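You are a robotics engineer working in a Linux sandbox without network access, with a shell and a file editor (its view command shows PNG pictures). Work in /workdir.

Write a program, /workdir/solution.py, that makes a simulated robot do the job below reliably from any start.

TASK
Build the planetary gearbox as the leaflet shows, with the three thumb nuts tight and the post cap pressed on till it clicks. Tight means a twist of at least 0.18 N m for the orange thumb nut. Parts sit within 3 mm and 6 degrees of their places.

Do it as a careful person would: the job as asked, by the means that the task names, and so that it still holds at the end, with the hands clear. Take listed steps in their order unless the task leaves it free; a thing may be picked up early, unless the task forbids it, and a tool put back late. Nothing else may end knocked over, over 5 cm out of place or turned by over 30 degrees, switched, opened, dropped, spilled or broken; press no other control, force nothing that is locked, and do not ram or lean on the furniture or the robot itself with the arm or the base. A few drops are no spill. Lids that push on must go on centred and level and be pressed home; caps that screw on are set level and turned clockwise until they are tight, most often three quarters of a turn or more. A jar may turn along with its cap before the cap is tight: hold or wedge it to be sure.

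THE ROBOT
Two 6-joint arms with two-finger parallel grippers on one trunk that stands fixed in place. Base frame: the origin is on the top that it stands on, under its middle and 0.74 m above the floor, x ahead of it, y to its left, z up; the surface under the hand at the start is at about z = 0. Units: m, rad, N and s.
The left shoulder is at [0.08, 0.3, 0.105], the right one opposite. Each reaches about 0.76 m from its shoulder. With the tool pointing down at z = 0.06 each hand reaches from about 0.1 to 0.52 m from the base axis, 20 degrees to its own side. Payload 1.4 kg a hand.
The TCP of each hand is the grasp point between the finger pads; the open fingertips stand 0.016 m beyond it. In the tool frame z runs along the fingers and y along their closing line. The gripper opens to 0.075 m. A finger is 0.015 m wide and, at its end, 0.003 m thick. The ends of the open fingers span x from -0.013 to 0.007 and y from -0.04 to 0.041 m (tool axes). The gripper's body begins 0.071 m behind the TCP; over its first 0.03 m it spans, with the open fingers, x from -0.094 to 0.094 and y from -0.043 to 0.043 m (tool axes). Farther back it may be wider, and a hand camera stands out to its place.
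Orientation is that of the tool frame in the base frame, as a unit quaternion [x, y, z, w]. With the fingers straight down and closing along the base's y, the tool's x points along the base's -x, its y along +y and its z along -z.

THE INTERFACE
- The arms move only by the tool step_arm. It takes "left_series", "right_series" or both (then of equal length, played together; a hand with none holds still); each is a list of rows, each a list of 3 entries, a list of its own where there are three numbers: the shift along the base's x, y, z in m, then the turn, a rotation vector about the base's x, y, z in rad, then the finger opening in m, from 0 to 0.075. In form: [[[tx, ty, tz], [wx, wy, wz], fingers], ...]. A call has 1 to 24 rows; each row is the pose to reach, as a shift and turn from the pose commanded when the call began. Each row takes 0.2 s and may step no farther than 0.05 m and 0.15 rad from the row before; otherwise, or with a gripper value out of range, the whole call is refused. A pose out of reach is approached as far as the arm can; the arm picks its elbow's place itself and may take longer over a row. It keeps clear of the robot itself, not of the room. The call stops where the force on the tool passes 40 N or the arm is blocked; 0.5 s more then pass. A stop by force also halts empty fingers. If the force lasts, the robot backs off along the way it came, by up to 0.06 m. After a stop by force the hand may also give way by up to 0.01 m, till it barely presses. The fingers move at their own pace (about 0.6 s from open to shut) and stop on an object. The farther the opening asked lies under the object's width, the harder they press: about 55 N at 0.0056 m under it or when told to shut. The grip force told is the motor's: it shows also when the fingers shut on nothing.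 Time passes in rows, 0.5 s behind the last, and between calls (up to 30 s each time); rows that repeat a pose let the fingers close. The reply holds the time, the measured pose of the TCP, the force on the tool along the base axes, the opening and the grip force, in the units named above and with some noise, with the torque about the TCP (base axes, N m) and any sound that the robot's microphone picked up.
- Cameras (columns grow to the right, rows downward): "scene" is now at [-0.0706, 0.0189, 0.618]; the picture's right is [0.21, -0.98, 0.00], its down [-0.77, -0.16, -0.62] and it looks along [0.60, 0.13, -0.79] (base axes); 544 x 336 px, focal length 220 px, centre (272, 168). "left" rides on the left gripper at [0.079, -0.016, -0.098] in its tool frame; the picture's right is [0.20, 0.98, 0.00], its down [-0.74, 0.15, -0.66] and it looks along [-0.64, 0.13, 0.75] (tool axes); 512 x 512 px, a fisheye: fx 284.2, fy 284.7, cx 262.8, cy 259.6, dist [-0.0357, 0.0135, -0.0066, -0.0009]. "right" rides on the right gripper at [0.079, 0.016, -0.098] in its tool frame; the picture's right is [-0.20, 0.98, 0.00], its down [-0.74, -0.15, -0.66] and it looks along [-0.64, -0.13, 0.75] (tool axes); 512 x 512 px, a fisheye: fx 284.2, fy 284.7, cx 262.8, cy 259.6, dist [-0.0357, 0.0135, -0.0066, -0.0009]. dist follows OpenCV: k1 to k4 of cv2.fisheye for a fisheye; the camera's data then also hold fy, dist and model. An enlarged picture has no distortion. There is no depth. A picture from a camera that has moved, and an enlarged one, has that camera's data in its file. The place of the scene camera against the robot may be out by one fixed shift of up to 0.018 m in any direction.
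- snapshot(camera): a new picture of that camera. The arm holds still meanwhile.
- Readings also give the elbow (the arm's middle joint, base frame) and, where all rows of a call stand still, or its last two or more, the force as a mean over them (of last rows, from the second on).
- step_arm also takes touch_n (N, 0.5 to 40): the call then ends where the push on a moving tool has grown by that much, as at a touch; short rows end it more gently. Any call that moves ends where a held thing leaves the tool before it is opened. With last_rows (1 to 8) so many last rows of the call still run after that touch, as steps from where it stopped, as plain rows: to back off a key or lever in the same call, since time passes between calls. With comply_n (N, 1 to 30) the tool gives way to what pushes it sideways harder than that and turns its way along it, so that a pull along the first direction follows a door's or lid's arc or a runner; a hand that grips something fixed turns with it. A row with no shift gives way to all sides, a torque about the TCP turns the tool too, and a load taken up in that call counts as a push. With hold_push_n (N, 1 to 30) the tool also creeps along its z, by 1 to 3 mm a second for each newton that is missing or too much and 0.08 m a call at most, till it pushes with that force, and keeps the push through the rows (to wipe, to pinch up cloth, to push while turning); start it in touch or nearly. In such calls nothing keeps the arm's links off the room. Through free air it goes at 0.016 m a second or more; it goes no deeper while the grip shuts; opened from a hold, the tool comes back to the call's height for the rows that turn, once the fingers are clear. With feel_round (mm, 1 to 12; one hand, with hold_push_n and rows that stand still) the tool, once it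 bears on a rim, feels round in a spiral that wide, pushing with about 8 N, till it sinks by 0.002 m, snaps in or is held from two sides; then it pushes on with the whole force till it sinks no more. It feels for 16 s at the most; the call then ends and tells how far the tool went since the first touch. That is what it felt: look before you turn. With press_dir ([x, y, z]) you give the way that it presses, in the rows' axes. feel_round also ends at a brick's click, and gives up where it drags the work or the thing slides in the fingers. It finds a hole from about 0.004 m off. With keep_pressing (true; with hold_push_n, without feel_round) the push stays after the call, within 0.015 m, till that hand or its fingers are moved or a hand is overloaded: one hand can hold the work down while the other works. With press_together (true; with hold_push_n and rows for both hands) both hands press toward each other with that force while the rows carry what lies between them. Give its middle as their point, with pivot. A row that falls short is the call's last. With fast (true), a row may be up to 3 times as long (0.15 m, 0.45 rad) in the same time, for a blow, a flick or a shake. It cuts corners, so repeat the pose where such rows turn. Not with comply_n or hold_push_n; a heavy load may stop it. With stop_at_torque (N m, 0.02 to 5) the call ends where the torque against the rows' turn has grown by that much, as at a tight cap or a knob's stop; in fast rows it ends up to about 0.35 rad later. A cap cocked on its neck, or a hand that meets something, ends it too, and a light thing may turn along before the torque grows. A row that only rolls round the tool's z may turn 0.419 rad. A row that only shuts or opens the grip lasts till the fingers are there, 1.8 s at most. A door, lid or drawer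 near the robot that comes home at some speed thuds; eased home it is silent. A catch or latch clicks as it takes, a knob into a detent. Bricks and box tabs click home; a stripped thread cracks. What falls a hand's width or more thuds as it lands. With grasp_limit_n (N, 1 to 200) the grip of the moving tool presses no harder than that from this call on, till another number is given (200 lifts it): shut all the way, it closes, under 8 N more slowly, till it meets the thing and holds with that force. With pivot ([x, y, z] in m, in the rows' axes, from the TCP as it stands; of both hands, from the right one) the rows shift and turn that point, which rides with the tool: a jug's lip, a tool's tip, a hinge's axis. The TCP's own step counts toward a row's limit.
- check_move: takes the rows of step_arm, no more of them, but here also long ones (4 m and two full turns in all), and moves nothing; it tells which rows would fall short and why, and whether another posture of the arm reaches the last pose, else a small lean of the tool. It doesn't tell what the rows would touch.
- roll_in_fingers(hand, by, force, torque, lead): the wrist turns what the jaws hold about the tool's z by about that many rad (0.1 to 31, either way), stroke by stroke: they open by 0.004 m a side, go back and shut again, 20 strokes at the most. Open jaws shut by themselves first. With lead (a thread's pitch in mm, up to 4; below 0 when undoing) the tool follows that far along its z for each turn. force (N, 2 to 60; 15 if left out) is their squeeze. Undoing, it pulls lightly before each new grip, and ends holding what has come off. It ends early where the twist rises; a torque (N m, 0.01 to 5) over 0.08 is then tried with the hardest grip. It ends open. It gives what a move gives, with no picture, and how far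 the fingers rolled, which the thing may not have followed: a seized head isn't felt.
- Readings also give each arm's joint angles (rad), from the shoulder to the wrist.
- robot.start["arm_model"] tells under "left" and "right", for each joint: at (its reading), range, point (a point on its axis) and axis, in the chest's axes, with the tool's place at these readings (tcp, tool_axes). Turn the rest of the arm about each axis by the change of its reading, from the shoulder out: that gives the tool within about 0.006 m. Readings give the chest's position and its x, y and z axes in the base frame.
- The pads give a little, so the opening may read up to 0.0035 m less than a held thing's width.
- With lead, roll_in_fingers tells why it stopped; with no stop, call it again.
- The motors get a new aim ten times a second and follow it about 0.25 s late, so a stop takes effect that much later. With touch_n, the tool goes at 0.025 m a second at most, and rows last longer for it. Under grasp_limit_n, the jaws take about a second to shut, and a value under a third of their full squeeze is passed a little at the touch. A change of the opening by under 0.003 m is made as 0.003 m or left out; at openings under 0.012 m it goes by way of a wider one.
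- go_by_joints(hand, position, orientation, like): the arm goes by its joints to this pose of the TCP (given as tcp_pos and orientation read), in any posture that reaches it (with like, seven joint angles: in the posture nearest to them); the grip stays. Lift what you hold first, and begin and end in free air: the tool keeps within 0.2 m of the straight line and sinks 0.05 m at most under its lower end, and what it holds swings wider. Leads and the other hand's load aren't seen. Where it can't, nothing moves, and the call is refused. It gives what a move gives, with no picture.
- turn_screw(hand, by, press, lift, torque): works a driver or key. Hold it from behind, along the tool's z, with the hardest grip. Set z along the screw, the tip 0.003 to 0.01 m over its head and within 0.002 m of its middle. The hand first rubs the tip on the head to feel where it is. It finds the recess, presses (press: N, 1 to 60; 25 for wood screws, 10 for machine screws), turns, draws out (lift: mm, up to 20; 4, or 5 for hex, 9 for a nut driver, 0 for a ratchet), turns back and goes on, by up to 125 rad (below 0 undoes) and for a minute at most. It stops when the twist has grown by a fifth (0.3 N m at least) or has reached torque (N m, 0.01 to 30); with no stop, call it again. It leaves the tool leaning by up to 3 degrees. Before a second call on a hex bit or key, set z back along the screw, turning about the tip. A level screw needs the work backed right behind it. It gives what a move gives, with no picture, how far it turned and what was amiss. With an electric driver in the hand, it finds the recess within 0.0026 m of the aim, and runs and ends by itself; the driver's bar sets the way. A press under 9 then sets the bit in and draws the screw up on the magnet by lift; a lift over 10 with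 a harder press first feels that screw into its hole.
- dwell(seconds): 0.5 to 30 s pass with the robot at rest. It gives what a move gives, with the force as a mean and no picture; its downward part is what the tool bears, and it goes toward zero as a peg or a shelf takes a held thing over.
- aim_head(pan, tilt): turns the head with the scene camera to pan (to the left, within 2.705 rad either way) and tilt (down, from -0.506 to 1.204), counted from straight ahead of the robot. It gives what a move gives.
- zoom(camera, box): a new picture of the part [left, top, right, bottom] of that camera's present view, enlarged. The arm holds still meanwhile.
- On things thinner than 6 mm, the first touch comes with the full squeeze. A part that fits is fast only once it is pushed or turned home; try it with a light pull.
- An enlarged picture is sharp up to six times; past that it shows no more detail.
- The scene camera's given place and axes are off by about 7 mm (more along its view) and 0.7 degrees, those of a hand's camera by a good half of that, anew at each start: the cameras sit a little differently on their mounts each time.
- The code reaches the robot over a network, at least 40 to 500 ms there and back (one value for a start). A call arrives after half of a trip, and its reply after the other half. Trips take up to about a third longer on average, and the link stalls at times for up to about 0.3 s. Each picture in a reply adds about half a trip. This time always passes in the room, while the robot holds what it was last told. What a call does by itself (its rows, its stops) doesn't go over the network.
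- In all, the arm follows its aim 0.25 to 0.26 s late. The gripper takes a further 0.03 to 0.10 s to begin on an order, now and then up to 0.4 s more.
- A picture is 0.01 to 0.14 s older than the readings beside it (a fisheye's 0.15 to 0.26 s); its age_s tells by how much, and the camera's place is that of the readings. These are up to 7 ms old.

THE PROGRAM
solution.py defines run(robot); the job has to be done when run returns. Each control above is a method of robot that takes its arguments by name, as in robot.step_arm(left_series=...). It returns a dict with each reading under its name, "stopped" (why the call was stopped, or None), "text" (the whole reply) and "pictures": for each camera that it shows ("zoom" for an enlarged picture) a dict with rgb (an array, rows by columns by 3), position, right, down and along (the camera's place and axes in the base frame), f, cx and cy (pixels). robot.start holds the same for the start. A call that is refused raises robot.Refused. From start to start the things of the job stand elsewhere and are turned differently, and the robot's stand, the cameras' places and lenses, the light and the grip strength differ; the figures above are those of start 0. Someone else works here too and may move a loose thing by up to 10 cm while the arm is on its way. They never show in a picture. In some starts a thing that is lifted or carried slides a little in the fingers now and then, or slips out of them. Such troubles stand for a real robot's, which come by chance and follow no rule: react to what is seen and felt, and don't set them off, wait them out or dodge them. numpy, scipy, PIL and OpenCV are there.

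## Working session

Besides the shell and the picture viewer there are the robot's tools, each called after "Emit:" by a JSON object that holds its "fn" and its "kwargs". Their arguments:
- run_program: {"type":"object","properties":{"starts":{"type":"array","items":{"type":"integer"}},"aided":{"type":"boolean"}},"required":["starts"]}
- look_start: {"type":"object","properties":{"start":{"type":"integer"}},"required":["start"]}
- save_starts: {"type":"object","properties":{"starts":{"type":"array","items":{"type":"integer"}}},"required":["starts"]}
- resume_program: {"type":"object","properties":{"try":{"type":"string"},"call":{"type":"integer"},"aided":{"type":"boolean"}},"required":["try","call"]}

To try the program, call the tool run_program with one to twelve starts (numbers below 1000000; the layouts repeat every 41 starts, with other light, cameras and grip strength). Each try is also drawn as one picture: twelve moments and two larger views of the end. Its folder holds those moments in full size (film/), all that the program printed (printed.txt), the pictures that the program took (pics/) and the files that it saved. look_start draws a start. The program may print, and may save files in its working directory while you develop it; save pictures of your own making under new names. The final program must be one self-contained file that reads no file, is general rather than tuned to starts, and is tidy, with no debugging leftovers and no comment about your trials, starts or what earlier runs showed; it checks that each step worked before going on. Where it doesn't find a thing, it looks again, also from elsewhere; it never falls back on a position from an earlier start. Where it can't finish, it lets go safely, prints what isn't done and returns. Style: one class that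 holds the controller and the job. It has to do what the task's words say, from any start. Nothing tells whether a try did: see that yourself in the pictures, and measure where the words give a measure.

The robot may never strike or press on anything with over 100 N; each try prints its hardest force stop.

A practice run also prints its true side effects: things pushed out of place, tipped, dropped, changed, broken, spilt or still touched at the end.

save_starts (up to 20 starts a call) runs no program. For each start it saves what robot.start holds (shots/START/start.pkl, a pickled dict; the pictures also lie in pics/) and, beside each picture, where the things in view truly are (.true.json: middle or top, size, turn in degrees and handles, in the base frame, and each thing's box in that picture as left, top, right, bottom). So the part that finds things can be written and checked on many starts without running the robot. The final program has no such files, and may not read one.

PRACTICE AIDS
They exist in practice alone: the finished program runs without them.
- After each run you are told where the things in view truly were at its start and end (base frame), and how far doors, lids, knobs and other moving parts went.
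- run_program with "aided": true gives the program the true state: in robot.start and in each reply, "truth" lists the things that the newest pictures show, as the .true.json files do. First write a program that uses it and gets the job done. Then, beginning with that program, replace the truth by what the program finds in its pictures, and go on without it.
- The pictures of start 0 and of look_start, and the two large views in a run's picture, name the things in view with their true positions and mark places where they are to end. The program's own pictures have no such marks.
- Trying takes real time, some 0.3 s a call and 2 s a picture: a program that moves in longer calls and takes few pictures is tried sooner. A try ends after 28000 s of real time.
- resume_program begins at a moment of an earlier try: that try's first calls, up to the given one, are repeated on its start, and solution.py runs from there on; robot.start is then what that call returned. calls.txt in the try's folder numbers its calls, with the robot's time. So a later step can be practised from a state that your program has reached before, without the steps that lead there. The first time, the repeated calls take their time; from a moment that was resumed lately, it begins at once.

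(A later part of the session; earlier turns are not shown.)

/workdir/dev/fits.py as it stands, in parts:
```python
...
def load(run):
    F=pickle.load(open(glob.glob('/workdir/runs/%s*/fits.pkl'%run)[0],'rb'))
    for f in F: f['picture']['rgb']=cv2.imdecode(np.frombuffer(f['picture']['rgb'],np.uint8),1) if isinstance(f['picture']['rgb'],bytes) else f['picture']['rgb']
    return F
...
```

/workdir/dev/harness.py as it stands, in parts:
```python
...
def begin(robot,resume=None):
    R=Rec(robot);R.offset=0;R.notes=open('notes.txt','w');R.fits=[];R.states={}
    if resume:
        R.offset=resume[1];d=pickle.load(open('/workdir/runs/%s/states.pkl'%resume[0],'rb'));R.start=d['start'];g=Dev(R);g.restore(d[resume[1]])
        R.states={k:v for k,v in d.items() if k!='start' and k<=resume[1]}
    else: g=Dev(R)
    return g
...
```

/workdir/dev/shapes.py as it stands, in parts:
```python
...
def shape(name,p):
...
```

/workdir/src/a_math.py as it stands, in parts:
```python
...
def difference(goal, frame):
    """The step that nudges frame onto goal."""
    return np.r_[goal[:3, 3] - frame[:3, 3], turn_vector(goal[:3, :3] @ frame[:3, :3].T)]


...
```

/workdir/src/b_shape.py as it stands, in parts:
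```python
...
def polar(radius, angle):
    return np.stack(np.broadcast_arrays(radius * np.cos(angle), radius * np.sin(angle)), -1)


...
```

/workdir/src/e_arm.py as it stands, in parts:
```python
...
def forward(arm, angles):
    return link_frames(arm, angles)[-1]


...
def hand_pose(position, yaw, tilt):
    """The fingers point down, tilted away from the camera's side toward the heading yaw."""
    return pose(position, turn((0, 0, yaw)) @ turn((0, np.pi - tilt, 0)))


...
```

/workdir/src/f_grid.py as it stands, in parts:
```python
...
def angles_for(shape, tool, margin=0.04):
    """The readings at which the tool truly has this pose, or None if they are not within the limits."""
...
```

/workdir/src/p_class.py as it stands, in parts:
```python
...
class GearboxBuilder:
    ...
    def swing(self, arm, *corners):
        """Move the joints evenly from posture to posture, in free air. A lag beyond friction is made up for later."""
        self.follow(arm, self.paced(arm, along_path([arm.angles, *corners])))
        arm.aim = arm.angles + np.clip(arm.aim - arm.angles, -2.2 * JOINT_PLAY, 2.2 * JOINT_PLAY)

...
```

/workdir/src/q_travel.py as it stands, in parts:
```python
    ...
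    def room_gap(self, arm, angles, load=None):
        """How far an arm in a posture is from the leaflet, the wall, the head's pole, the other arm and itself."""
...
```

```bash
cd /workdir; cat src/r_look.py src/s_plan.py src/t_move.py
```

```text
    # ------------------------------------------------------------ finding the parts

    def fingers(self, arm):
        """The fingers as bodies that block the camera's view."""
        return [(model, self.tool(arm) @ pose((0, side * arm.width / 2, 0)))
                for model, side in zip(self.gripper.blockers, (1, -1))]

    def blockers(self, arm, without=None):
        """All that is known to block a hand camera's view."""
        held = [] if arm.held in (None, without) else [(arm.held.kind.model, self.tool(arm) @ arm.held.in_hand)]
        return self.fingers(arm) + held + self.bodies(without)

    def examine(self, arm, kind, guess, part=None):
        """Look closely where a part is thought to stand. Returns its pose, or None if it is not there."""
        view = self.view(arm, apply(guess, kind.height / 2 * UP), max(0.05, kind.radius + 0.02))
        others = self.blockers(arm, part)
        floor = floor_map(view, arm.tint, guess[:3, 3], kind.radius + 0.07, 1.2 * MM, others)
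        found = [frame for score, frame in sightings(floor, kind) if score > 0.3 and apart(frame, guess) < 0.03]
        if not found:
            return None
        score, frame = slide(view, kind.model, [found[0] @ trial for trial in kind.trials], others, 0.009)
        frame, confirmed = fit_pose([view], kind.model, frame, (0.01, 0.01, 0, 0, 0, 0.2), others, (7, 4, 3, 2, 2))
        self.note('examine', kind.name, view, frame, confirmed, others, score)
        return frame if confirmed > 0.35 else None

    def lacking(self, kind):
        """How many parts of a kind are not accounted for."""
        known = [self.base, *self.mounted, *self.loose, *[arm.held for arm in self.arms.values()]]
        return max(1, [step[0] for step in STEPS].count(kind.name)) - sum(part is not None and part.kind is kind for part in known)

    def look_round(self, arm, centre, half):
        """Note the parts round a spot that are not known to stand there."""
        floor = floor_map(self.view(arm), arm.tint, centre, half, 1.5 * MM, self.blockers(arm) + self.fixtures())
        kinds = [kind for kind in self.kinds.values() if self.lacking(kind) > 0 or any(part.kind is kind for part in self.loose)]
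        guesses = [(score, guess, kind) for kind in kinds for score, guess in sightings(floor, kind)
                   if score > (0.35 if self.lacking(kind) > 0 else 0.55) and -0.12 < guess[0, 3] < self.mat.far + 0.05
                   and guess[1, 3] < self.mat.left + 0.1]
        for _, guess, kind in sorted(guesses, key=lambda entry: -entry[0] - 3 * entry[2].radius):
            middle = apply(guess, kind.dots.mean(0) * (1, 1, 0))
            if room_in(relief(self.bodies(), middle, 0.02, 2 * MM), middle[None]) < 0.006:
                continue
            frame = self.examine(arm, kind, guess)
            if frame is None:
                continue
            part = SimpleNamespace(kind=kind, pose=frame, seat=None, in_hand=None)
            if kind.name == 'base':
                self.base = part
                self.move_base(frame)
                continue
            if self.lacking(kind) <= 0:
                for other in [other for other in self.loose if other.kind is kind and apart(other.pose, frame) < 0.13]:
                    self.confirm(arm, other)
            self.loose.append(part)

    def confirm(self, arm, part):
        """Measure a loose part anew, and forget it if it is gone. Tells whether it is there."""
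        frame = self.examine(arm, part.kind, part.pose, part)
        if frame is None:
            self.loose = [other for other in self.loose if other is not part]
        else:
            part.pose = copy_like(part.kind, frame, part.pose)
        return frame is not None

    def move_base(self, frame):
        self.base.pose = frame
        for part in self.mounted:
            part.pose = frame @ part.seat

    def search(self, done, near=None):
        """Look over the table from ever new places, first round a spot if one is given, until done() holds."""
        mat = self.mat
        spots = table_spots(-0.05, mat.far + 0.04, mat.right - 0.07, mat.left + 0.09)
        worth = np.where(spots[:, 0] > 0.08, 1.0, 0.3)
        if near is not None:
            worth = worth * (1 + 30 * np.exp(-np.sum((spots - near)[:, :2] ** 2, 1) / 0.1 ** 2))
        for side, farthest in (('left', 0.38), ('left', 0.42), ('right', 0.38), ('left', 0.32)):
            arm, unseen = self.arms[side], worth.copy()
            if done() or (side == 'right' and mat.right > -0.1):
                continue
            self.prepare(arm)
            postures, shown = self.lookouts(arm, spots, farthest)
            while not done() and len(postures) and (shown @ unseen).max() > 0.5:
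                best = np.argmax(shown @ unseen)
                unseen[shown[best]] = 0
                with suppress(Setback):
                    self.travel(arm, postures[best])
                    self.rest()
                    self.look_round(arm, spots[shown[best]].mean(0), 0.27)
        return done()

    def prepare(self, arm):
        """Measure an arm before it is first used."""
        if arm.tint is None:
            self.calibrate(arm)

    # ------------------------------------------------------------ choosing grips

    def strain(self, arm, tool, opening, land, lift, least):
        """How awkward it is to bring the opened hand straight down by lift to a pose; infinite if it cannot be done."""
        postures = [angles_for(arm.shape, raised(tool, height), 0.05) for height in (0, lift)]
        if postures[0] is None or postures[1] is None:
            return np.inf
        room = room_in(land, apply(tool, hand_points(self.gripper, opening)))
        if room < least:
            return np.inf
        gap = min(self.room_gap(arm, angles) for angles in postures)
        if gap < 0.004:
            return np.inf
        joints = min(joint_room(arm.shape, angles) for angles in postures)
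        tried = sum(np.linalg.norm(difference(tool, other) * (40, 40, 40, 3, 3, 3)) < 1 for other in self.spoilt)
        shortfalls = np.clip([1 - room / (least + 3 * MM), 1 - gap / 0.035, 1 - joints / 0.2], 0, 1)
        return 2.5 * np.sum(shortfalls ** 2) + 0.15 * abs(postures[0][5]) + 0.4 * abs(postures[0][4]) + 2 * tried

    def pick_strains(self, arm, part, frame, wanted=None):
        """The strain of each grip on a part that stands in this pose."""
        land = relief(self.bodies(part) + self.fixtures() + [(part.kind.model, frame)], frame[:3, 3], 0.2, MM)
        return np.array([np.inf if wanted is not None and not wanted[number] else
                         self.strain(arm, frame @ grip.tool, grip.width + PICK_SLACK, land, PICK_LIFT, 2.5 * MM) + grip.cost
                         for number, grip in enumerate(part.kind.grips)])

    def seat_strains(self, arm, kind, seat):
        """The strain of each grip (rows) at each copy of a seat (columns)."""
        land, known = relief(self.bodies(), seat[:3, 3], 0.2, MM), {}
        strains = np.zeros((len(kind.grips), len(copies(kind, seat))))
        for column, frame in enumerate(copies(kind, seat)):
            for row, grip in enumerate(kind.grips):
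                tool = frame @ grip.tool
                key = tuple(np.rint(tool[:3].ravel() * 2000).astype(int))
                if key not in known:
                    known[key] = self.strain(arm, tool, grip.width + RELEASE_SLACK, land, CLEAR_HEIGHT - seat[2, 3], MM)
                strains[row, column] = known[key]
        return strains

    def plan_move(self, part, seat):
        """An arm, a grip and a goal for a part: its seat, or a free spot from where it can be taken to its seat."""
        kind, options = part.kind, []
        picks = {side: self.pick_strains(arm, part, part.pose) for side, arm in self.arms.items()}
        seats = {side: self.seat_strains(arm, kind, seat) for side, arm in self.arms.items()}
        hurdle = {side: 1.5 * (arm.tint is None) + 0.3 * (side == 'right') for side, arm in self.arms.items()}
        for side, arm in self.arms.items():
            strains = picks[side][:, None] + seats[side]
            row, column = np.unravel_index(np.argmin(strains), strains.shape)
            options.append((strains[row, column] + hurdle[side], arm, kind.grips[row], copies(kind, seat)[column]))
        if min(option[0] for option in options) > RELAY_STRAIN + 1.5:
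            for frame in self.free_spots(part):
                onward = min((self.pick_strains(arm, part, frame, seats[side].min(1) < np.inf) + seats[side].min(1)).min()
                             + hurdle[side] for side, arm in self.arms.items())
                for side, arm in self.arms.items() if onward < np.inf else ():
                    strains = picks[side] + self.pick_strains(arm, part, frame, picks[side] < np.inf)
                    options.append((0.6 * strains.min() + hurdle[side] + onward + RELAY_STRAIN, arm,
                                    kind.grips[np.argmin(strains)], frame))
        strain, arm, grip, goal = min(options, key=lambda option: option[0])
        self.note('plan', kind.name, arm.side, strain, goal)
        if strain == np.inf:
            raise Setback('no hand can take the %s to its place' % kind.name)
        return arm, grip, goal

    def free_spots(self, part, count=16):
        """Some poses on the mat in which a part stands clear of all else."""
        mat, land = self.mat, relief(self.bodies(part) + self.fixtures(), (0.3, 0.15), 0.6, 3 * MM)
        frames = [upright(self.random.uniform(max(mat.near - 0.03, 0.15), mat.far - 0.06),
                          self.random.uniform(mat.right + 0.04, mat.left - 0.06), 0, self.random.uniform(0, FULL))
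                  for _ in range(600)]
        rooms = [min(room_in(land, apply(frame, part.kind.dots[::9]) * (1, 1, 0)), 0.03) for frame in frames]
        merits = [room - 0.04 * abs(apart(frame, self.base.pose) - 0.16) - 0.03 * apart(frame, part.pose)
                  for room, frame in zip(rooms, frames)]
        return [frames[number] for number in np.argsort(merits)[::-1][:4 * count:4] if rooms[number] > 0.008]

    # ------------------------------------------------------------ picking and placing

    def pick(self, arm, part, grip):
        """Take a part and lift it."""
        kind, planned = part.kind, part.pose
        self.travel(arm, self.posture(arm, raised(planned @ grip.tool, PICK_LIFT)))
        self.set_fingers(arm, OPEN)
        self.rest()
        there = self.confirm(arm, part)
        self.look_round(arm, planned[:3, 3], 0.18)
        if not there or np.linalg.norm(difference(part.pose, planned) * (1, 1, 1, 0, 0, 0.03)) > 0.005:
            raise Setback('the %s is not where it was' % kind.name)
        self.take_hold(arm, part, grip, PICK_SLACK)
        self.loose = [other for other in self.loose if other is not part]
        self.glide(arm, raised(arm.goal, PICK_LIFT))

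    def take_hold(self, arm, part, grip, slack):
        """Come straight down round a part and shut the fingers on it."""
        kind, tool = part.kind, part.pose @ grip.tool
        land = relief(self.bodies() + self.fixtures(), tool[:3, 3], 0.2, MM)
        if self.strain(arm, tool, grip.width + slack, land, 0, slack / 8) == np.inf:
            raise Setback('there is no room for the fingers at the %s' % kind.name)
        self.set_fingers(arm, grip.width + slack)
        self.glide(arm, raised(tool, kind.height + 0.008))
        self.glide(arm, raised(tool, 0.009))
        for height in (0.006, 0.003, 0.001, 0):
            self.creep(arm, raised(tool, height), 0.8)
        self.note('at pick', kind.name, difference(self.tool(arm), tool))
        self.set_fingers(arm, 0.0)
        self.note('width', kind.name, arm.width - grip.width)
        if not -0.005 < arm.width - grip.width < 0.002:
            self.spoilt.append(tool)
            self.let_go(arm, grip.width + slack - RELEASE_SLACK, PICK_LIFT)
            raise Setback('the grip on the %s failed' % kind.name)
        part.in_hand = inverse(self.tool(arm)) @ part.pose
        part.in_hand[1, 3] = inverse(grip.tool)[1, 3]
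        arm.held = part

    def let_go(self, arm, width, lift):
        """Take off the push, open the fingers just enough and draw them straight up."""
        arm.held, arm.goal = None, self.tool(arm)
        self.command(arm, [arm.angles])
        self.set_fingers(arm, width + RELEASE_SLACK)
        self.glide(arm, raised(arm.goal, lift))

    def measure_held(self, arm, view):
        """Refine how the held part sits in the fingers; if it has slid, search more widely."""
        part, tool = arm.held, self.tool(arm)
        model, others, pinch = part.kind.model, self.blockers(arm, part), pose((0, 0, 0.012))
        frame, confirmed = fit_pose([view], model, tool @ part.in_hand, (0.002, 0.002, 0.001, 0.05, 0.05, 0.05), others)
        for lean in (0, 0.04, -0.04, 0.08, -0.08, 0.13, -0.13, 0.19, -0.19, 0.26, -0.26):
            if confirmed > 0.52:
                break
            trials = [tool @ pinch @ pose(rotation=turn((0, lean, yaw))) @ inverse(pinch) @ part.in_hand
                      for yaw in np.linspace(-0.14, 0.14, 9)]
            _, trial = slide(view, model, trials, others, 0.008, tool[:3, [0, 2]].T)
            fit = fit_pose([view], model, trial, (0.003, 0.003, 0.003, 0.08, 0.08, 0.08), others, (16, 10, 7, 5, 3, 2, 2))
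            frame, confirmed = fit if fit[1] > confirmed + 0.02 else (frame, confirmed)
        self.note('held', part.kind.name, view, frame, confirmed, others, difference(frame, tool @ part.in_hand))
        if confirmed < 0.35:
            raise Setback('the %s is not in the fingers as it was' % part.kind.name)
        part.in_hand = inverse(tool) @ frame

    def measure_base(self, arm):
        """Refine the base's pose from where the hand is. Returns the pose as it shows from here, and the view."""
        base, doubt = self.base, (0.004, 0.004, 0.0005, 0.002, 0.002, 0.03)
        view = self.view(arm, apply(base.pose, (0, 0, 0.04)), 0.1)
        model, others = base.kind.model, self.blockers(arm, base)
        frame, confirmed = fit_pose([view], model, base.pose, doubt, others)
        if confirmed < 0.55:
            trials = [base.pose @ upright(0, 0, 0, yaw) for yaw in np.linspace(-0.25, 0.25, 21)]
            fit = fit_pose([view], model, slide(view, model, trials, others, 0.025)[1], doubt, others)
            frame, confirmed = fit if fit[1] > confirmed + 0.02 else (frame, confirmed)
        self.note('base', 'base', view, frame, confirmed, others, difference(frame, base.pose))
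        if confirmed < 0.33:
            raise Setback('the base is not where it was')
        self.move_base(upright(*frame[:2, 3], 0, yaw_of(frame)))
        return frame, view

    def line_up(self, arm, seat, entry):
        """Measure the held part and its pin in one picture. Returns the tool's pose that seats the part."""
        part = arm.held
        self.rest()
        base, wide = self.measure_base(arm)
        tip = apply(base @ seat, (entry - seat[2, 3]) * UP)
        view = self.view(arm, (tip + apply(self.tool(arm) @ part.in_hand, part.kind.height / 2 * UP)) / 2,
                         max(0.04, part.kind.radius + 0.015))
        self.measure_held(arm, view)
        others = self.blockers(arm, self.base)
        fine, confirmed = fit_pose([view], self.base.kind.model, base, (0.0005, 0.0005, 0, 0, 0, 0.002), others, (5, 3, 2, 2))
        self.note('fine', 'base', view, fine, confirmed, others, difference(fine, base))
        if part.kind.name == 'planet':
            swing = self.swing_of(arm, [wide, view], fine, 'carrier')
            seat = upright(0, 0, 0, swing) @ seat @ upright(0, 0, 0, -3 * swing)
        if part.kind.name == 'crank':
            seat = seat @ upright(0, 0, 0, self.swing_of(arm, [wide, view], fine, 'sun'))
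        return fine @ copy_like(part.kind, seat, inverse(fine) @ self.tool(arm) @ part.in_hand) @ inverse(part.in_hand)

    def swing_of(self, arm, views, base, name):
        """How far a mounted part that can turn on the post is turned from its place."""
        part = next(part for part in self.mounted if part.kind.name == name)
        others = self.blockers(arm, part)
        fits = [fit_pose(views, part.kind.model, base @ part.seat @ upright(0, 0, 0, yaw), (0.0004, 0.0004, 0, 0, 0, 0.05), others)
                for yaw in (0, 0.08, -0.08, 0.18, -0.18)]
        frame, confirmed = max(fits, key=lambda fit: fit[1])
        self.note('swing', name, views[0], frame, confirmed, others, difference(frame, base @ part.seat))
        if confirmed > 0.3:
            part.seat = upright(0, 0, part.seat[2, 3], yaw_of(inverse(base) @ frame))
        return wrapped(yaw_of(part.seat), part.kind.period)

    def height_over(self, arm, goal):
        point = arm.held.in_hand[:3, 3]
        return (apply(self.tool(arm), point) - apply(goal, point))[2]

    def lower(self, arm, goal, bottom, stride, gain, limit):
        """Sink the held part to a height over the goal, unless it lags behind by limit. Tells whether it got there."""
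        height = (arm.goal[:3, 3] - goal[:3, 3])[2]
        while self.height_over(arm, goal) > bottom + 0.8 * MM:
            lag = self.height_over(arm, arm.goal)
            if lag > limit:
                return False
            height -= min(stride, limit + 1.5 * MM - lag if lag > MM else stride, max(self.height_over(arm, goal) - bottom, MM))
            reply = self.creep(arm, raised(goal, height), (gain, gain, 0.5 * (lag < 0.8 * MM)))
            point = pose(arm.held.in_hand[:3, 3])
            self.note('lower', self.height_over(arm, goal), difference(self.tool(arm) @ point, arm.goal @ point), reply[arm.side + '_wrist_force'], reply['text'].count('click'))
        return True

    def thread_on(self, arm, goal, rise, circle):
        """Let the held part spiral slowly down onto the tip of its pin, so that it slides in at a light touch."""
        point = pose(arm.held.in_hand[:3, 3])
        self.creep(arm, raised(goal, rise + 0.007), 0.5)
        for height, gain in ((4, 0.5), (2.5, 0.5), (0.7, 0.4), (-1.1, 0), (-2.8, 0), (-4, 0)):
            reply = self.creep(arm, raised(goal, rise + height * MM), gain, circle, 0.25 * circle / max(arm.held.kind.radius, 0.03) * (height < 0))
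            self.note('feel', height, self.height_over(arm, goal) - rise, difference(self.tool(arm) @ point, arm.goal @ point), reply[arm.side + '_wrist_force'])
            if height < 0 and self.height_over(arm, goal) < rise - 2 * MM:
                return True
        return False

    def work_down(self, arm, goal):
        """Push the threaded part down to its seat. Tells whether it got there, or so near that it will slide home."""
        kind = arm.held.kind
        for again in (False, True):
            if again:
                self.creep(arm, raised(goal, self.height_over(arm, goal) - 1.5 * MM), 0, 3 * MM, 0.7 * MM / kind.radius)
            if self.lower(arm, goal, 0.018, 7 * MM, 0, kind.push / STIFFNESS):
                self.lower(arm, goal, kind.standoff - 3 * MM, 3 * MM, 0, kind.push / STIFFNESS)
            if self.height_over(arm, goal) < kind.standoff + (11 * MM if kind.name in GEARS else 2 * MM):
                return True
        return False

    def insert(self, arm, seat, entry):
        """Thread the held part onto its pin and lower it to its seat."""
        part, rise = arm.held, entry - seat[2, 3]
        goal = self.base.pose @ seat @ inverse(part.in_hand)
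        self.travel(arm, self.posture(arm, raised(goal, CLEAR_HEIGHT - seat[2, 3])))
        goal = self.line_up(arm, seat, entry)
        self.glide(arm, raised(goal, self.height_over(arm, goal) - 0.003))
        for circle, phase in ((3, 0), (4, 0), (2.4, 0.1), (5, -0.1), (3.3, 0.2)):
            self.glide(arm, raised(goal, rise + 0.018), 0.2)
            self.creep(arm, raised(goal, rise + 0.016), 0.5, 3 * MM)
            goal = self.line_up(arm, seat @ upright(0, 0, 0, phase * (part.kind.name in GEARS)), entry)
            if self.thread_on(arm, goal, rise, circle * MM) and self.work_down(arm, goal):
                return
            self.note('jam', self.height_over(arm, goal))
            self.glide(arm, raised(goal, rise + 0.021), 0.15)
        self.spoilt.append(goal)
        raise Setback('the %s does not go onto its pin' % part.kind.name)

    def put_down(self, arm, frame):
        """Stand the held part on the table."""
        part = arm.held
        self.travel(arm, self.posture(arm, raised(frame @ inverse(part.in_hand), PICK_LIFT)))
        self.rest()
        with suppress(Setback):
            self.measure_held(arm, self.view(arm, apply(self.tool(arm) @ part.in_hand, part.kind.height / 2 * UP),
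                                             max(0.04, part.kind.radius + 0.015)))
        goal = frame @ inverse(part.in_hand)
        self.glide(arm, raised(goal, 0.008))
        self.lower(arm, goal, -3 * MM, 2 * MM, 0.6, 1.5 * MM)
        part.pose = frame
        self.loose.append(part)
        self.let_go(arm, arm.width + 0.004, PICK_LIFT)
```

```bash
cd /workdir; cat src/u_fix.py src/v_job.py dev/harness.py dev/lib.py dev/show.sh solution.py dev/fits.py
```

```text
    # ------------------------------------------------------------ the nuts

    def stroke_plan(self, arm, nut):
        """The grip and the first and last heading of the longest clockwise stroke that the arm has at a nut."""
        land, best = relief(self.bodies(), nut[:3, 3], 0.2, MM), (-np.inf, None, 0, 0)
        for tilt in TILTS:
            grip, first, roll = make_grip((0, 0), 0, 25.5, 5, 0, tilt), None, 0
            for heading in np.arange(72) * FULL / 36:
                tool = nut @ upright(0, 0, 0, heading) @ grip.tool
                if self.strain(arm, tool, grip.width + STROKE_SLACK, land, 0.025, 3 * MM) == np.inf:
                    first = None
                    continue
                if first is None or abs(self.posture(arm, tool)[5] - roll) > 1:
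                    first = heading
                roll = self.posture(arm, tool)[5]
                best = max(best, (heading - first - 3 * tilt, grip, heading, first), key=lambda option: option[0])
        if best[2] - best[3] < 0.3:
            raise Setback('the hand cannot turn at the nut')
        return best[1:]

    def wind(self, arm, nut, grip, first, last, pace=1.0):
        """Turn the hand about a nut's axis from one heading to another. Returns the twist that it then exerts."""
        def posture_at(share):
            return self.posture(arm, nut @ upright(0, 0, 0, first + share * (last - first)) @ grip.tool)

        return self.follow(arm, self.paced(arm, posture_at, pace))[arm.side + '_moment'][2]

    def grip_nut(self, arm, part, grip, heading, force):
        """Look where the nut is by now, and shut the fingers on it. Returns its pose at its seat."""
        self.rest()
        base, _ = self.measure_base(arm)
        nut = upright(*apply(base, part.seat[:3, 3])[:2], NUT_SEAT)
        for _ in range(2):
            self.creep(arm, nut @ upright(0, 0, 0, heading) @ grip.tool, 0.7)
        self.note('at nut', difference(self.tool(arm), arm.goal))
        arm.opening = 0.0
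        self.command(arm, [arm.aim], grasp_limit_n=force)
        if abs(arm.width - grip.width) > 0.004:
            raise Setback('the nut is not on its stud')
        return nut

    def tighten(self, arm, part):
        """Run a nut down its thread with a light grip, and make it tight with a firm one."""
        nut = upright(*part.pose[:2, 3], NUT_SEAT)
        grip, first, last = self.stroke_plan(arm, nut)
        self.note('stroke', first, last, grip.cost)
        tool = nut @ upright(0, 0, 0, first) @ grip.tool
        self.travel(arm, self.posture(arm, raised(tool, 0.025)))
        self.set_fingers(arm, grip.width + STROKE_SLACK)
        self.glide(arm, tool)
        truth = lambda: [(t['yaw'], t['foot_top_z'][0]) for t in self.robot.log[-1][2].get('truth', []) if np.hypot(*(t['centre'] - nut[:3, 3])[:2]) < 0.02 and 'nut' in t['name'] or 'base' in t['name']]
        for _ in range(int(FULL * THREAD / PITCH / (first - last) * 1.05) + 2):
            nut = self.grip_nut(arm, part, grip, first, 15)
            twist = self.wind(arm, nut, grip, first, last)
            self.note('turn', twist, difference(self.tool(arm), arm.goal), truth())
            self.set_fingers(arm, grip.width + STROKE_SLACK)
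            self.wind(arm, nut, grip, last, first)
        middle = min(first, (first + last) / 2 + 0.3)
        self.wind(arm, nut, grip, first, middle)
        for force in (15, 25, 35, 200) if len(self.mounted) == 9 else (200,):
            nut = self.grip_nut(arm, part, grip, middle, force)
            for step in range(8):
                twist = self.wind(arm, nut, grip, middle - 0.07 * step, middle - 0.07 * (step + 1), 0.3)
                r = self.robot.log[-1][2]
                self.note('tight', force, r[arm.side + '_finger_force'], twist, difference(self.tool(arm), arm.goal), r[arm.side + '_wrist_force'], truth())
                if len(self.mounted) > 9 and twist > 0.3:
                    break
            self.set_fingers(arm, grip.width + STROKE_SLACK)
            self.wind(arm, nut, grip, middle - 0.07 * (step + 1), middle)
        self.glide(arm, raised(arm.goal, 0.04))
        part.seat = pose(np.r_[part.seat[:2, 3], NUT_SEAT])
        self.move_base(self.base.pose)

    # ------------------------------------------------------------ the job

    def find_on_pin(self, arm, kind, seat, entry):
        """Look from above for a part on its pin. Returns it, or None."""
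        self.set_fingers(arm, OPEN)
        self.rest()
        base, others = self.measure_base(arm)[0], self.blockers(arm)
        best = (None, 0.3)
        for heights in ([kind.standoff], np.arange(0, entry - seat[2, 3], 0.007)):
            view = self.view(arm, apply(base @ seat, (kind.height / 2 + np.mean(heights)) * UP),
                             max(0.04, kind.radius + 0.015) + np.ptp(heights) / 3)
            for height in heights:
                trials = [base @ raised(seat, height) @ trial for trial in kind.trials]
                _, frame = slide(view, kind.model, trials, others, 0.004, np.array([UP, 0.2 * view.frame[:3, 0]]))
                fit = fit_pose([view], kind.model, frame, (0.0004, 0.0004, 0.004, 0.01, 0.01, 0.1), others, (5, 3, 2, 2))
                best = max(best, fit, key=lambda option: option[1])
            if best[1] > 0.45:
                break
        frame, confirmed = best
        self.note('on pin', kind.name, view, base @ seat if frame is None else frame, confirmed, others, None if frame is None else difference(frame, base @ seat))
        return None if frame is None else SimpleNamespace(kind=kind, pose=frame, seat=inverse(base) @ frame, in_hand=None)

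    def fetch(self, kind, seat):
        """Pick up a part so that it can go to its seat. Returns the arm and the part's pose on the base."""
        for _ in range(4):
            if not self.search(lambda: any(part.kind is kind for part in self.loose), self.lost_at):
                raise Setback('the %s is not to be found' % kind.name)
            part = min((part for part in self.loose if part.kind is kind), key=lambda part: apart(part.pose, self.base.pose))
            arm, grip, goal = self.plan_move(part, self.base.pose @ seat)
            if arm.tint is None:
                self.prepare(arm)
                continue
            self.pick(arm, part, grip)
            if goal[2, 3] > MM:
                return arm, inverse(self.base.pose) @ goal
            self.put_down(arm, goal)
        raise Setback('the %s could not be taken in a good grip' % kind.name)

    def press_home(self, arm, part, seat):
        """Take hold of a part that hangs on its pin, and bring it down."""
        kind = part.kind
        seat = copy_like(kind, seat, part.seat)
        strains = self.seat_strains(arm, kind, self.base.pose @ seat)[:, 0] + [grip.cost for grip in kind.grips]
        grip = kind.grips[np.argmin(strains)]
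        self.travel(arm, self.posture(arm, raised(self.base.pose @ seat @ grip.tool, CLEAR_HEIGHT - seat[2, 3])))
        self.take_hold(arm, part, grip, RELEASE_SLACK + 0.002)
        goal = self.base.pose @ seat @ inverse(part.in_hand)
        self.glide(arm, raised(goal, self.height_over(arm, goal) + 0.002), 0.15)
        self.work_down(arm, goal)

    def back_off(self):
        """After a setback: draw the working hand up, and stand what it holds on the table."""
        for arm in self.arms.values():
            if np.abs(arm.angles - PARKED).max() < 0.1:
                continue
            if arm.held is None and arm.opening == 0:
                self.set_fingers(arm, min(arm.width + RELEASE_SLACK, OPEN))
            near = apart(self.tool(arm), self.base.pose) < 0.18
            with suppress(Setback):
                self.glide(arm, raised(self.tool(arm), max(0.01, (0.135 if near else 0.07) - self.tool(arm)[2, 3])))
            if arm.held is not None:
                spots = [spot for spot in self.free_spots(arm.held, 40) if self.strain(
                    arm, spot @ inverse(arm.held.in_hand), arm.width + 0.009,
                    relief(self.bodies() + self.fixtures(), spot[:3, 3], 0.2, MM), PICK_LIFT, 2 * MM) < 1.5]
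                if not spots:
                    raise Setback('there is no place to put the %s down' % arm.held.kind.name)
                self.put_down(arm, spots[0])
            self.set_fingers(arm, OPEN)
            self.rest()
            self.look_round(arm, self.tool(arm)[:3, 3] * (1, 1, 0), 0.2)

    def mount(self, name, place, height, entry):
        """One step of the leaflet, until the part is seen at its seat."""
        kind, seat, entry = self.kinds[name], upright(*np.multiply(place, MM), height * MM), entry * MM
        arm = part = None
        for _ in range(12):
            try:
                if part is None:
                    arm = None
                    arm, goal = self.fetch(kind, seat)
                    self.insert(arm, goal, entry)
                else:
                    self.press_home(arm, part, seat)
                self.let_go(arm, arm.width + 0.0015, CLEAR_HEIGHT - seat[2, 3] - kind.standoff)
            except Setback as setback:
                print(setback)
                self.note('SETBACK', setback)
                self.back_off()
            part = None
            if arm is not None and self.lacking(kind) > 0 and apart(self.tool(arm), self.base.pose @ seat) < 0.17:
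                part = self.find_on_pin(arm, kind, seat, entry)
            if part is not None and part.seat[2, 3] < seat[2, 3] + kind.standoff + 2 * MM:
                self.mounted.append(part)
                if name == 'nut':
                    self.tighten(arm, part)
                return
        raise Setback('the %s could not be mounted' % name)

    def build(self):
        self.find_mat()
        self.prepare(self.arms['left'])
        self.search(lambda: all(self.lacking(kind) <= 0 for kind in self.kinds.values()))
        if self.base is None:
            raise Setback('the base is not to be found')
        self.carry_on()

    def carry_on(self):
        for step in STEPS[len(self.mounted):]:
            self.mount(*step)
        for arm in self.arms.values():
            self.travel(arm, PARKED)
exec(open('/workdir/dev/lib.py').read())
from rec import Rec
np.set_printoptions(precision=1,suppress=True,linewidth=220)
def fmt(x):
    if isinstance(x,np.ndarray) and x.shape==(4,4): return '(%.1f %.1f %.1f y%.1f t%.1f)'%(*x[:3,3]*1e3,np.degrees(yaw_of(x)),np.degrees(tilt_of(x)))
    if isinstance(x,np.ndarray) and x.shape==(6,): return '[%.1f %.1f %.1f|%.1f %.1f %.1f]'%(*x[:3]*1e3,*np.degrees(x[3:]))
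    if isinstance(x,(float,np.floating)): return '%.4g'%x
    if isinstance(x,SimpleNamespace) or (isinstance(x,list) and x and isinstance(x[0],tuple)): return ''
    return str(x)
class Dev(GearboxBuilder):
    def note(s,*a):
        R=s.robot;n=len(R.log)-1+R.offset
        R.notes.write('%d %s\n'%(n,' '.join(fmt(x) for x in a)));R.notes.flush()
        if len(a)>5 and isinstance(a[2],SimpleNamespace):
            names={id(k.model):k.name for k in s.kinds.values()};names.update({id(m):i for i,m in enumerate(s.gripper.blockers)})
            R.fits.append(dict(n=n,what=a[0],kind=a[1],picture=a[2].picture,cam=a[2].frame,frame=a[3],conf=a[4],others=[(names[id(m)],f) for m,f in a[5] if id(m) in names]))
    def state(s):
        import copy
        def P(p): return None if p is None else {**vars(p),'kind':p.kind.name}
        return copy.deepcopy(dict(arms={k:{**vars(a),'held':P(a.held)} for k,a in s.arms.items()},mat=s.mat,base=P(s.base),loose=[P(p) for p in s.loose],mounted=[P(p) for p in s.mounted],grid_shift=s.grid_shift,random=s.random))
    def restore(s,d):
        def P(p): return None if p is None else SimpleNamespace(**{**p,'kind':s.kinds[p['kind']]})
        s.arms={k:SimpleNamespace(**{**vars(s.arms[k]),**a,'held':P(a['held'])}) for k,a in d['arms'].items()}
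        s.mat,s.grid_shift,s.random=d['mat'],d['grid_shift'],d['random'];s.base=P(d['base']);s.loose=[P(p) for p in d['loose']];s.mounted=[P(p) for p in d['mounted']]
    def checkpoint(s,label):
        R=s.robot;n=len(R.log)-1+R.offset;R.states[n]=s.state();s.note('CHECKPOINT',label,'t=',R.log[-1][2].get('t'))
    def mount(s,*step):
        s.checkpoint(step[0]);return super().mount(*step)
def begin(robot,resume=None):
    R=Rec(robot);R.offset=0;R.notes=open('notes.txt','w');R.fits=[];R.states={}
    if resume:
        R.offset=resume[1];d=pickle.load(open('/workdir/runs/%s/states.pkl'%resume[0],'rb'));R.start=d['start'];g=Dev(R);g.restore(d[resume[1]])
        R.states={k:v for k,v in d.items() if k!='start' and k<=resume[1]}
    else: g=Dev(R)
    return g
def end(g):
    R=g.robot
    for f in R.fits:
        if 'rgb' in f['picture'] and not isinstance(f['picture']['rgb'],bytes): f['picture']={**f['picture'],'rgb':cv2.imencode('.png',f['picture']['rgb'])[1].tobytes()}
    pickle.dump(R.fits,open('fits.pkl','wb'));pickle.dump({'start':R.start,**R.states},open('states.pkl','wb'))
    pickle.dump([(fn,kw,{k:v for k,v in r.items() if k!='pictures'}) for fn,kw,r in R.log],open('log.pkl','wb'))
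import sys,pickle,os
sys.path.insert(0,'/workdir/dev')
import glob
SRC=''.join(open(f).read() for f in sorted(glob.glob('/workdir/src/[a-y]_*.py')));BUILT='/tmp/built_%d.py'%os.getpid()
import linecache;linecache.cache[BUILT]=(len(SRC),None,SRC.splitlines(True),BUILT);exec(compile(SRC,BUILT,'exec'))
#!/bin/bash
# usage: show.sh RUN pattern
R=$(ls -d /workdir/runs/$1* | head -1); grep -E "$2" $R/notes.txt | cut -c1-${3:-140}
exec(open('/workdir/dev/harness.py').read())
def run(robot):
    g=begin(robot)
    try: g.build()
    finally: end(g)
exec(open('/workdir/dev/lib.py').read())
from mont import monta
def load(run):
    F=pickle.load(open(glob.glob('/workdir/runs/%s*/fits.pkl'%run)[0],'rb'))
    for f in F: f['picture']['rgb']=cv2.imdecode(np.frombuffer(f['picture']['rgb'],np.uint8),1) if isinstance(f['picture']['rgb'],bytes) else f['picture']['rgb']
    return F
K=make_kinds();G=make_gripper()
def others_of(f): return [(G.blockers[n] if isinstance(n,int) else K[n].model,p) for n,p in f['others']]
def draw(f,frame=None,im=None,col=(255,0,255)):
    v=make_view(f['picture'],f['cam']);m=K[f['kind']].model;frame=f['frame'] if frame is None else frame
    im=np.uint8(255*(f['picture']['rgb']/255.)**0.75) if im is None else im
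    idx,_=visible_edges(v,m,frame,others_of(f),350)
    for x,y in np.rint(pixels_of(v,apply(frame,m.points[idx]))).astype(int): im[y:y+2,x:x+2]=col
    return im
if __name__=='__main__':
    F=load(sys.argv[1]);ims=[];lab=[]
    for n in map(int,sys.argv[2].split(',')):
        fs=[f for f in F if f['n']==n];im=None
        for f,c in zip(fs,[(255,0,255),(0,255,0),(255,255,0)]): im=draw(f,im=im,col=c)
        ims.append(im[::-1,::-1]);lab.append('%d '%n+' '.join('%s %.2f'%(f['what'],f['conf']) for f in fs))
    monta(ims,cols=int(sys.argv[3]) if len(sys.argv)>3 else 3,labels=lab,scale=float(sys.argv[4]) if len(sys.argv)>4 else 1)
```

```bash
cd /workdir; cat dev/rec.py; ls -la --time-style=full-iso runs/026_start87 | head -20; ls -ld --time-style=full-iso runs/012_*/printed.txt runs/011_*/printed.txt; python - <<'E'
import pickle
L=pickle.load(open('runs/026_start87/log.pkl','rb'))
for i,(fn,kw,r) in enumerate(L):
    if 'out of reach' in r.get('text',''):
        print(i,fn,r['text'][:900]);break
print(L[-1][2]['t'],len(L))
from collections import Counter
print(Counter(l[0] for l in L))
E
```

```text
import pickle
class Rec:
    """records all calls of the robot"""
    def __init__(s,robot): s.robot=robot;s.start=robot.start;s.Refused=robot.Refused;s.log=[('start',{},robot.start)];s.tag=None
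    def __getattr__(s,fn):
        def f(**kw):
            r=getattr(s.robot,fn)(**kw);s.log.append((fn,dict(kw,tag=s.tag),r));return r
        return f
    def save(s,name='exp.pkl'): pickle.dump(s.log,open(name,'wb'))
total 64576
drwxr-xr-x  4 agent agent     4096 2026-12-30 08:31:15.737063121 +0000 .
drwxr-xr-x 39 agent agent     4096 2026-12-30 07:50:39.632960371 +0000 ..
-rw-r--r--  1 agent agent    16691 1970-01-01 00:00:00.000000000 +0000 calls.txt
drwxr-xr-x  2 agent agent     4096 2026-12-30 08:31:15.673063119 +0000 film
-rw-r--r--  1 agent agent  1635529 1970-01-01 00:00:00.000000000 +0000 film.png
-rw-r--r--  1 agent agent 42858454 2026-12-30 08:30:45.393061841 +0000 fits.pkl
-rw-r--r--  1 agent agent  3574692 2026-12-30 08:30:45.421061843 +0000 log.pkl
-rw-r--r--  1 agent agent    26648 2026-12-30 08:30:39.774813142 +0000 notes.txt
drwxr-xr-x  2 agent agent    12288 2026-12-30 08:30:44.120046340 +0000 pics
-rw-r--r--  1 agent agent     1111 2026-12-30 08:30:45.425061843 +0000 printed.txt
-rw-r--r--  1 agent agent      119 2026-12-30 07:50:39.637376591 +0000 solution.py
-rw-r--r--  1 agent agent 17962602 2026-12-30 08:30:45.401061842 +0000 states.pkl
-rw-r--r-- 1 agent agent  97 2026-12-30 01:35:38.280011301 +0000 runs/011_start1/printed.txt
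-rw-r--r-- 1 agent agent  48 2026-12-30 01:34:56.920009557 +0000 runs/011_start10/printed.txt
-rw-r--r-- 1 agent agent  96 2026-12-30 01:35:43.900011538 +0000 runs/011_start2/printed.txt
-rw-r--r-- 1 agent agent  48 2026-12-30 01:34:58.404009619 +0000 runs/011_start3/printed.txt
-rw-r--r-- 1 agent agent 685 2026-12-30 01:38:50.145016730 +0000 runs/012_start41/printed.txt
-rw-r--r-- 1 agent agent  47 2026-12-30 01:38:37.436018858 +0000 runs/012_start45/printed.txt
-rw-r--r-- 1 agent agent  48 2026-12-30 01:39:02.348019908 +0000 runs/012_start46/printed.txt
-rw-r--r-- 1 agent agent  97 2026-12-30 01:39:41.860021575 +0000 runs/012_start47/printed.txt
-rw-r--r-- 1 agent agent  86 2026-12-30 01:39:33.452021220 +0000 runs/012_start49/printed.txt
-rw-r--r-- 1 agent agent  48 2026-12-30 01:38:50.764019420 +0000 runs/012_start52/printed.txt
-rw-r--r-- 1 agent agent  97 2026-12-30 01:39:33.772021234 +0000 runs/012_start54/printed.txt
-rw-r--r-- 1 agent agent  48 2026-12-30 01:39:07.044020106 +0000 runs/012_start55/printed.txt
695 step_arm t: 1547.7
left_tcp_pos: [0.0781, 0.1588, 0.0428]
left_orientation: [0.948, 0.308, -0.083, 0.024]
left_wrist_force: [0.0, 0.0, 1.0]
left_moment: [0.0, -0.02, -0.04]
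left_width: 0.0381
left_finger_force: 0.2
left_joint angles: [1.525, -0.485, 0.0, 2.499, 1.037, 1.424, -0.981]
left_elbow: [0.0551, 0.403, 0.3391]
left hand out of reach, approached as far as the arm can: row 3 (row 3: the arm would meet the robot's body; short by 0.004 m and 0.0 rad)
right_tcp_pos: [0.2723, -0.3022, 0.2503]
right_orientation: [-0.001, 0.911, -0.006, 0.412]
right_wrist_force: [1.3, 0.4, -0.6]
right_moment: [0.01, 0.02, -0.01]
right_width: 0.075
right_finger_force: 0.0
right_joint angles: [0.0, -0.707, 0.0, 1.946, 1.052, 1.581, -0.007]
right_elbow: [-0.0909, -0.3002, 0.3059]
left joints allow a turn about the tool's z of: [0.0, -0.349]
chest position: [0.0002, 0.0001, 0.1051]
chest axes: [[1.0, 0.0, 0.0], [0.0,Traceback (most recent call last):
  File "<stdin>", line 6, in <module>
KeyError: 't'
```

View /workdir/start0/pics/000_scene.png

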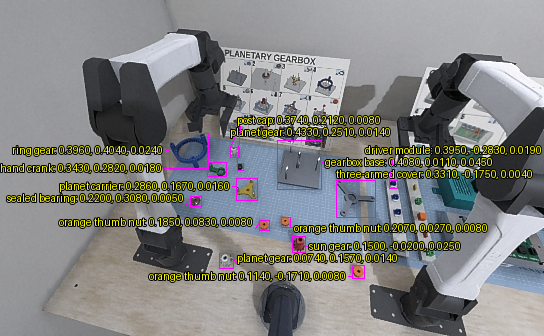

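```bash
cd /workdir; cat > solution.py <<'E'
exec(open('/workdir/dev/harness.py').read())
def run(robot):
    g=begin(robot)
    g.mat=SimpleNamespace(near=0.15,far=0.45,left=0.45,right=-0.2)
    for arm in g.arms.values():
        g.swing(arm,np.r_[arm.angles[0],PARKED[1:]],PARKED)
    rng=np.random.default_rng(0);out=[]
    t0=time.time()
    for n in range(500):
        arm=g.arms['left' if n%4 else 'right'];sg=1 if arm.side=='left' else -1
        while True:
            mode=rng.integers(2)
            yaw=rng.uniform(-np.pi,np.pi);tilt=rng.choice([0,0.15,0.3,0.45,0.6]);z=rng.choice([0.02,0.04,0.08,0.14,0.2])
            if mode==0:
                a=rng.uniform(-0.6,1.5)*sg
                A=np.r_[polar(0.27,a),z];B=np.r_[polar(0.05,a),z]
            else:
                a=rng.uniform(-1.7,1.2)*sg
                A=np.r_[arm.shape.foot[:2]+polar(0.27,a),z];B=np.r_[arm.shape.foot[:2]+polar(0.05,a),z]
            qa=angles_for(arm.shape,hand_pose(A,yaw,tilt),0.05)
            if qa is None or g.room_gap(arm,qa)<0.06: continue
            Ts=[hand_pose(A+(B-A)*s,yaw,tilt) for s in np.linspace(0,1,19)]
            qs=[angles_for(arm.shape,T,0.02) for T in Ts]
            k=next((i for i,q in enumerate(qs) if q is None or abs(q[5]-qs[max(i-1,0)][5])>1),len(qs))
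            if k<4 or g.room_gap(arm,qs[k-1])>0.05: continue
            break
        path=[arm.aim+(qa-arm.aim)*s for s in (0.2,0.4,0.6,0.8)]+qs[:k]
        b=forward(arm.nominal,arm.aim)
        rows=[[d[:3].tolist(),d[3:].tolist(),0.04] for d in [difference(forward(arm.nominal,q),b) for q in path]]
        try:
            r=robot.check_move(**{arm.side+'_series':rows})
        except robot.Refused as e:
            print('refused',e);continue
        if n<6: print(r)
        out.append((arm.side,mode,path,r['text']))
    print(time.time()-t0)
    pickle.dump((out,{k:a.nominal for k,a in g.arms.items()}),open('guard.pkl','wb'))
E
```

```text
(no output)
```

Emit:
{"fn": "run_program", "kwargs": {"starts": [0]}}

```text
start 0: the program ran to its end; ended at 115 s after 502 calls; force stops 0; side effects: none; picture: runs/027_start0/film.png
truly, at the start (base frame, m): gearbox base middle [0.408, 0.011, 0.045], turned -179.0 degrees; sealed bearing middle [0.22, 0.308, 0.005], turned -121.0 degrees; planet carrier middle [0.286, 0.167, 0.016], turned -156.0 degrees; ring gear middle [0.396, 0.404, 0.024], turned 6.0 degrees; planet gear middle [0.433, 0.251, 0.014], turned 36.0 degrees; planet gear middle [0.074, 0.157, 0.014], turned 63.0 degrees; planet gear middle [0.247, 0.473, 0.014], turned -177.0 degrees; sun gear middle [0.15, -0.02, 0.025], turned -165.0 degrees; three-armed cover middle [0.331, -0.175, 0.004], turned -172.0 degrees; hand crank middle [0.343, 0.282, 0.018], turned 84.0 degrees; orange thumb nut middle [0.207, 0.027, 0.008], turned -112.0 degrees; orange thumb nut middle [0.114, -0.171, 0.008], turned 164.0 degrees; orange thumb nut middle [0.185, 0.083, 0.008], turned 62.0 degrees; post cap middle [0.374, 0.212, 0.008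], turned 122.0 degrees; driver module middle [0.395, -0.283, 0.019], turned -90.0 degrees; yellow fuse middle [0.395, -0.348, 0.017], turned -90.0 degrees
truly, at the end (base frame, m): gearbox base middle [0.408, 0.011, 0.045], turned -179.0 degrees; sealed bearing middle [0.22, 0.308, 0.005], turned -121.0 degrees; planet carrier middle [0.286, 0.167, 0.016], turned -156.0 degrees; ring gear middle [0.396, 0.404, 0.024], turned 6.0 degrees; planet gear middle [0.433, 0.251, 0.014], turned 36.0 degrees; planet gear middle [0.074, 0.157, 0.014], turned 63.0 degrees; planet gear middle [0.247, 0.473, 0.014], turned -177.0 degrees; sun gear middle [0.15, -0.02, 0.025], turned -165.0 degrees; three-armed cover middle [0.331, -0.175, 0.004], turned -172.0 degrees; hand crank middle [0.343, 0.282, 0.018], turned 84.0 degrees; orange thumb nut middle [0.207, 0.027, 0.008], turned -112.0 degrees; orange thumb nut middle [0.114, -0.171, 0.008], turned 164.0 degrees; orange thumb nut middle [0.185, 0.083, 0.008], turned 62.0 degrees; post cap middle [0.374, 0.212, 0.008], turned 122.0 degrees; driver module middle [0.245, -0.283, 0.019], turned -90.0 degrees; driver module middle [0.295, -0.283, 0.019], turned -90.0 degrees
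{'stopped': None, 'text': "right hand would fall short: row 17, 18, 19, 20, 21 (row 17: the arm would meet the robot's body; short by 0.003 m and 0.0 rad; no clear posture reaches the last pose from here)", 'right hand would fall short': "row 17, 18, 19, 20, 21 (row 17: the arm would meet the robot's body; short by 0.003 m and 0.0 rad; no clear posture reaches the last pose from here)", 'pictures': {}}
{'stopped': None, 'text': 'every row is in reach', 'every row is in reach': '', 'pictures': {}}
{'stopped': None, 'text': "left hand would fall short: row 12, 13, 14, 15, 16, 17, 18, 19, 20, 21, 22, 23 (row 12: the arm would meet the robot's body; short by 0.014 m and 0.0 rad; no clear posture reaches the last pose from here)", 'left hand would fall short': "row 12, 13, 14, 15, 16, 17, 18, 19, 20, 21, 22, 23 (row 12: the arm would meet the robot's body; short by 0.014 m and 0.0 rad; no clear posture reaches the last pose from here)", 'pictures': {}}
{'stopped': None, 'text': 'every row is in reach', 'every row is in reach': '', 'pictures': {}}
{'stopped': None, 'text': 'every row is in reach', 'every row is in reach': '', 'pictures': {}}
{'stopped': None, 'text': 'every row is in reach', 'every row is in reach': '', 'pictures': {}}
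106.80806398391724
```

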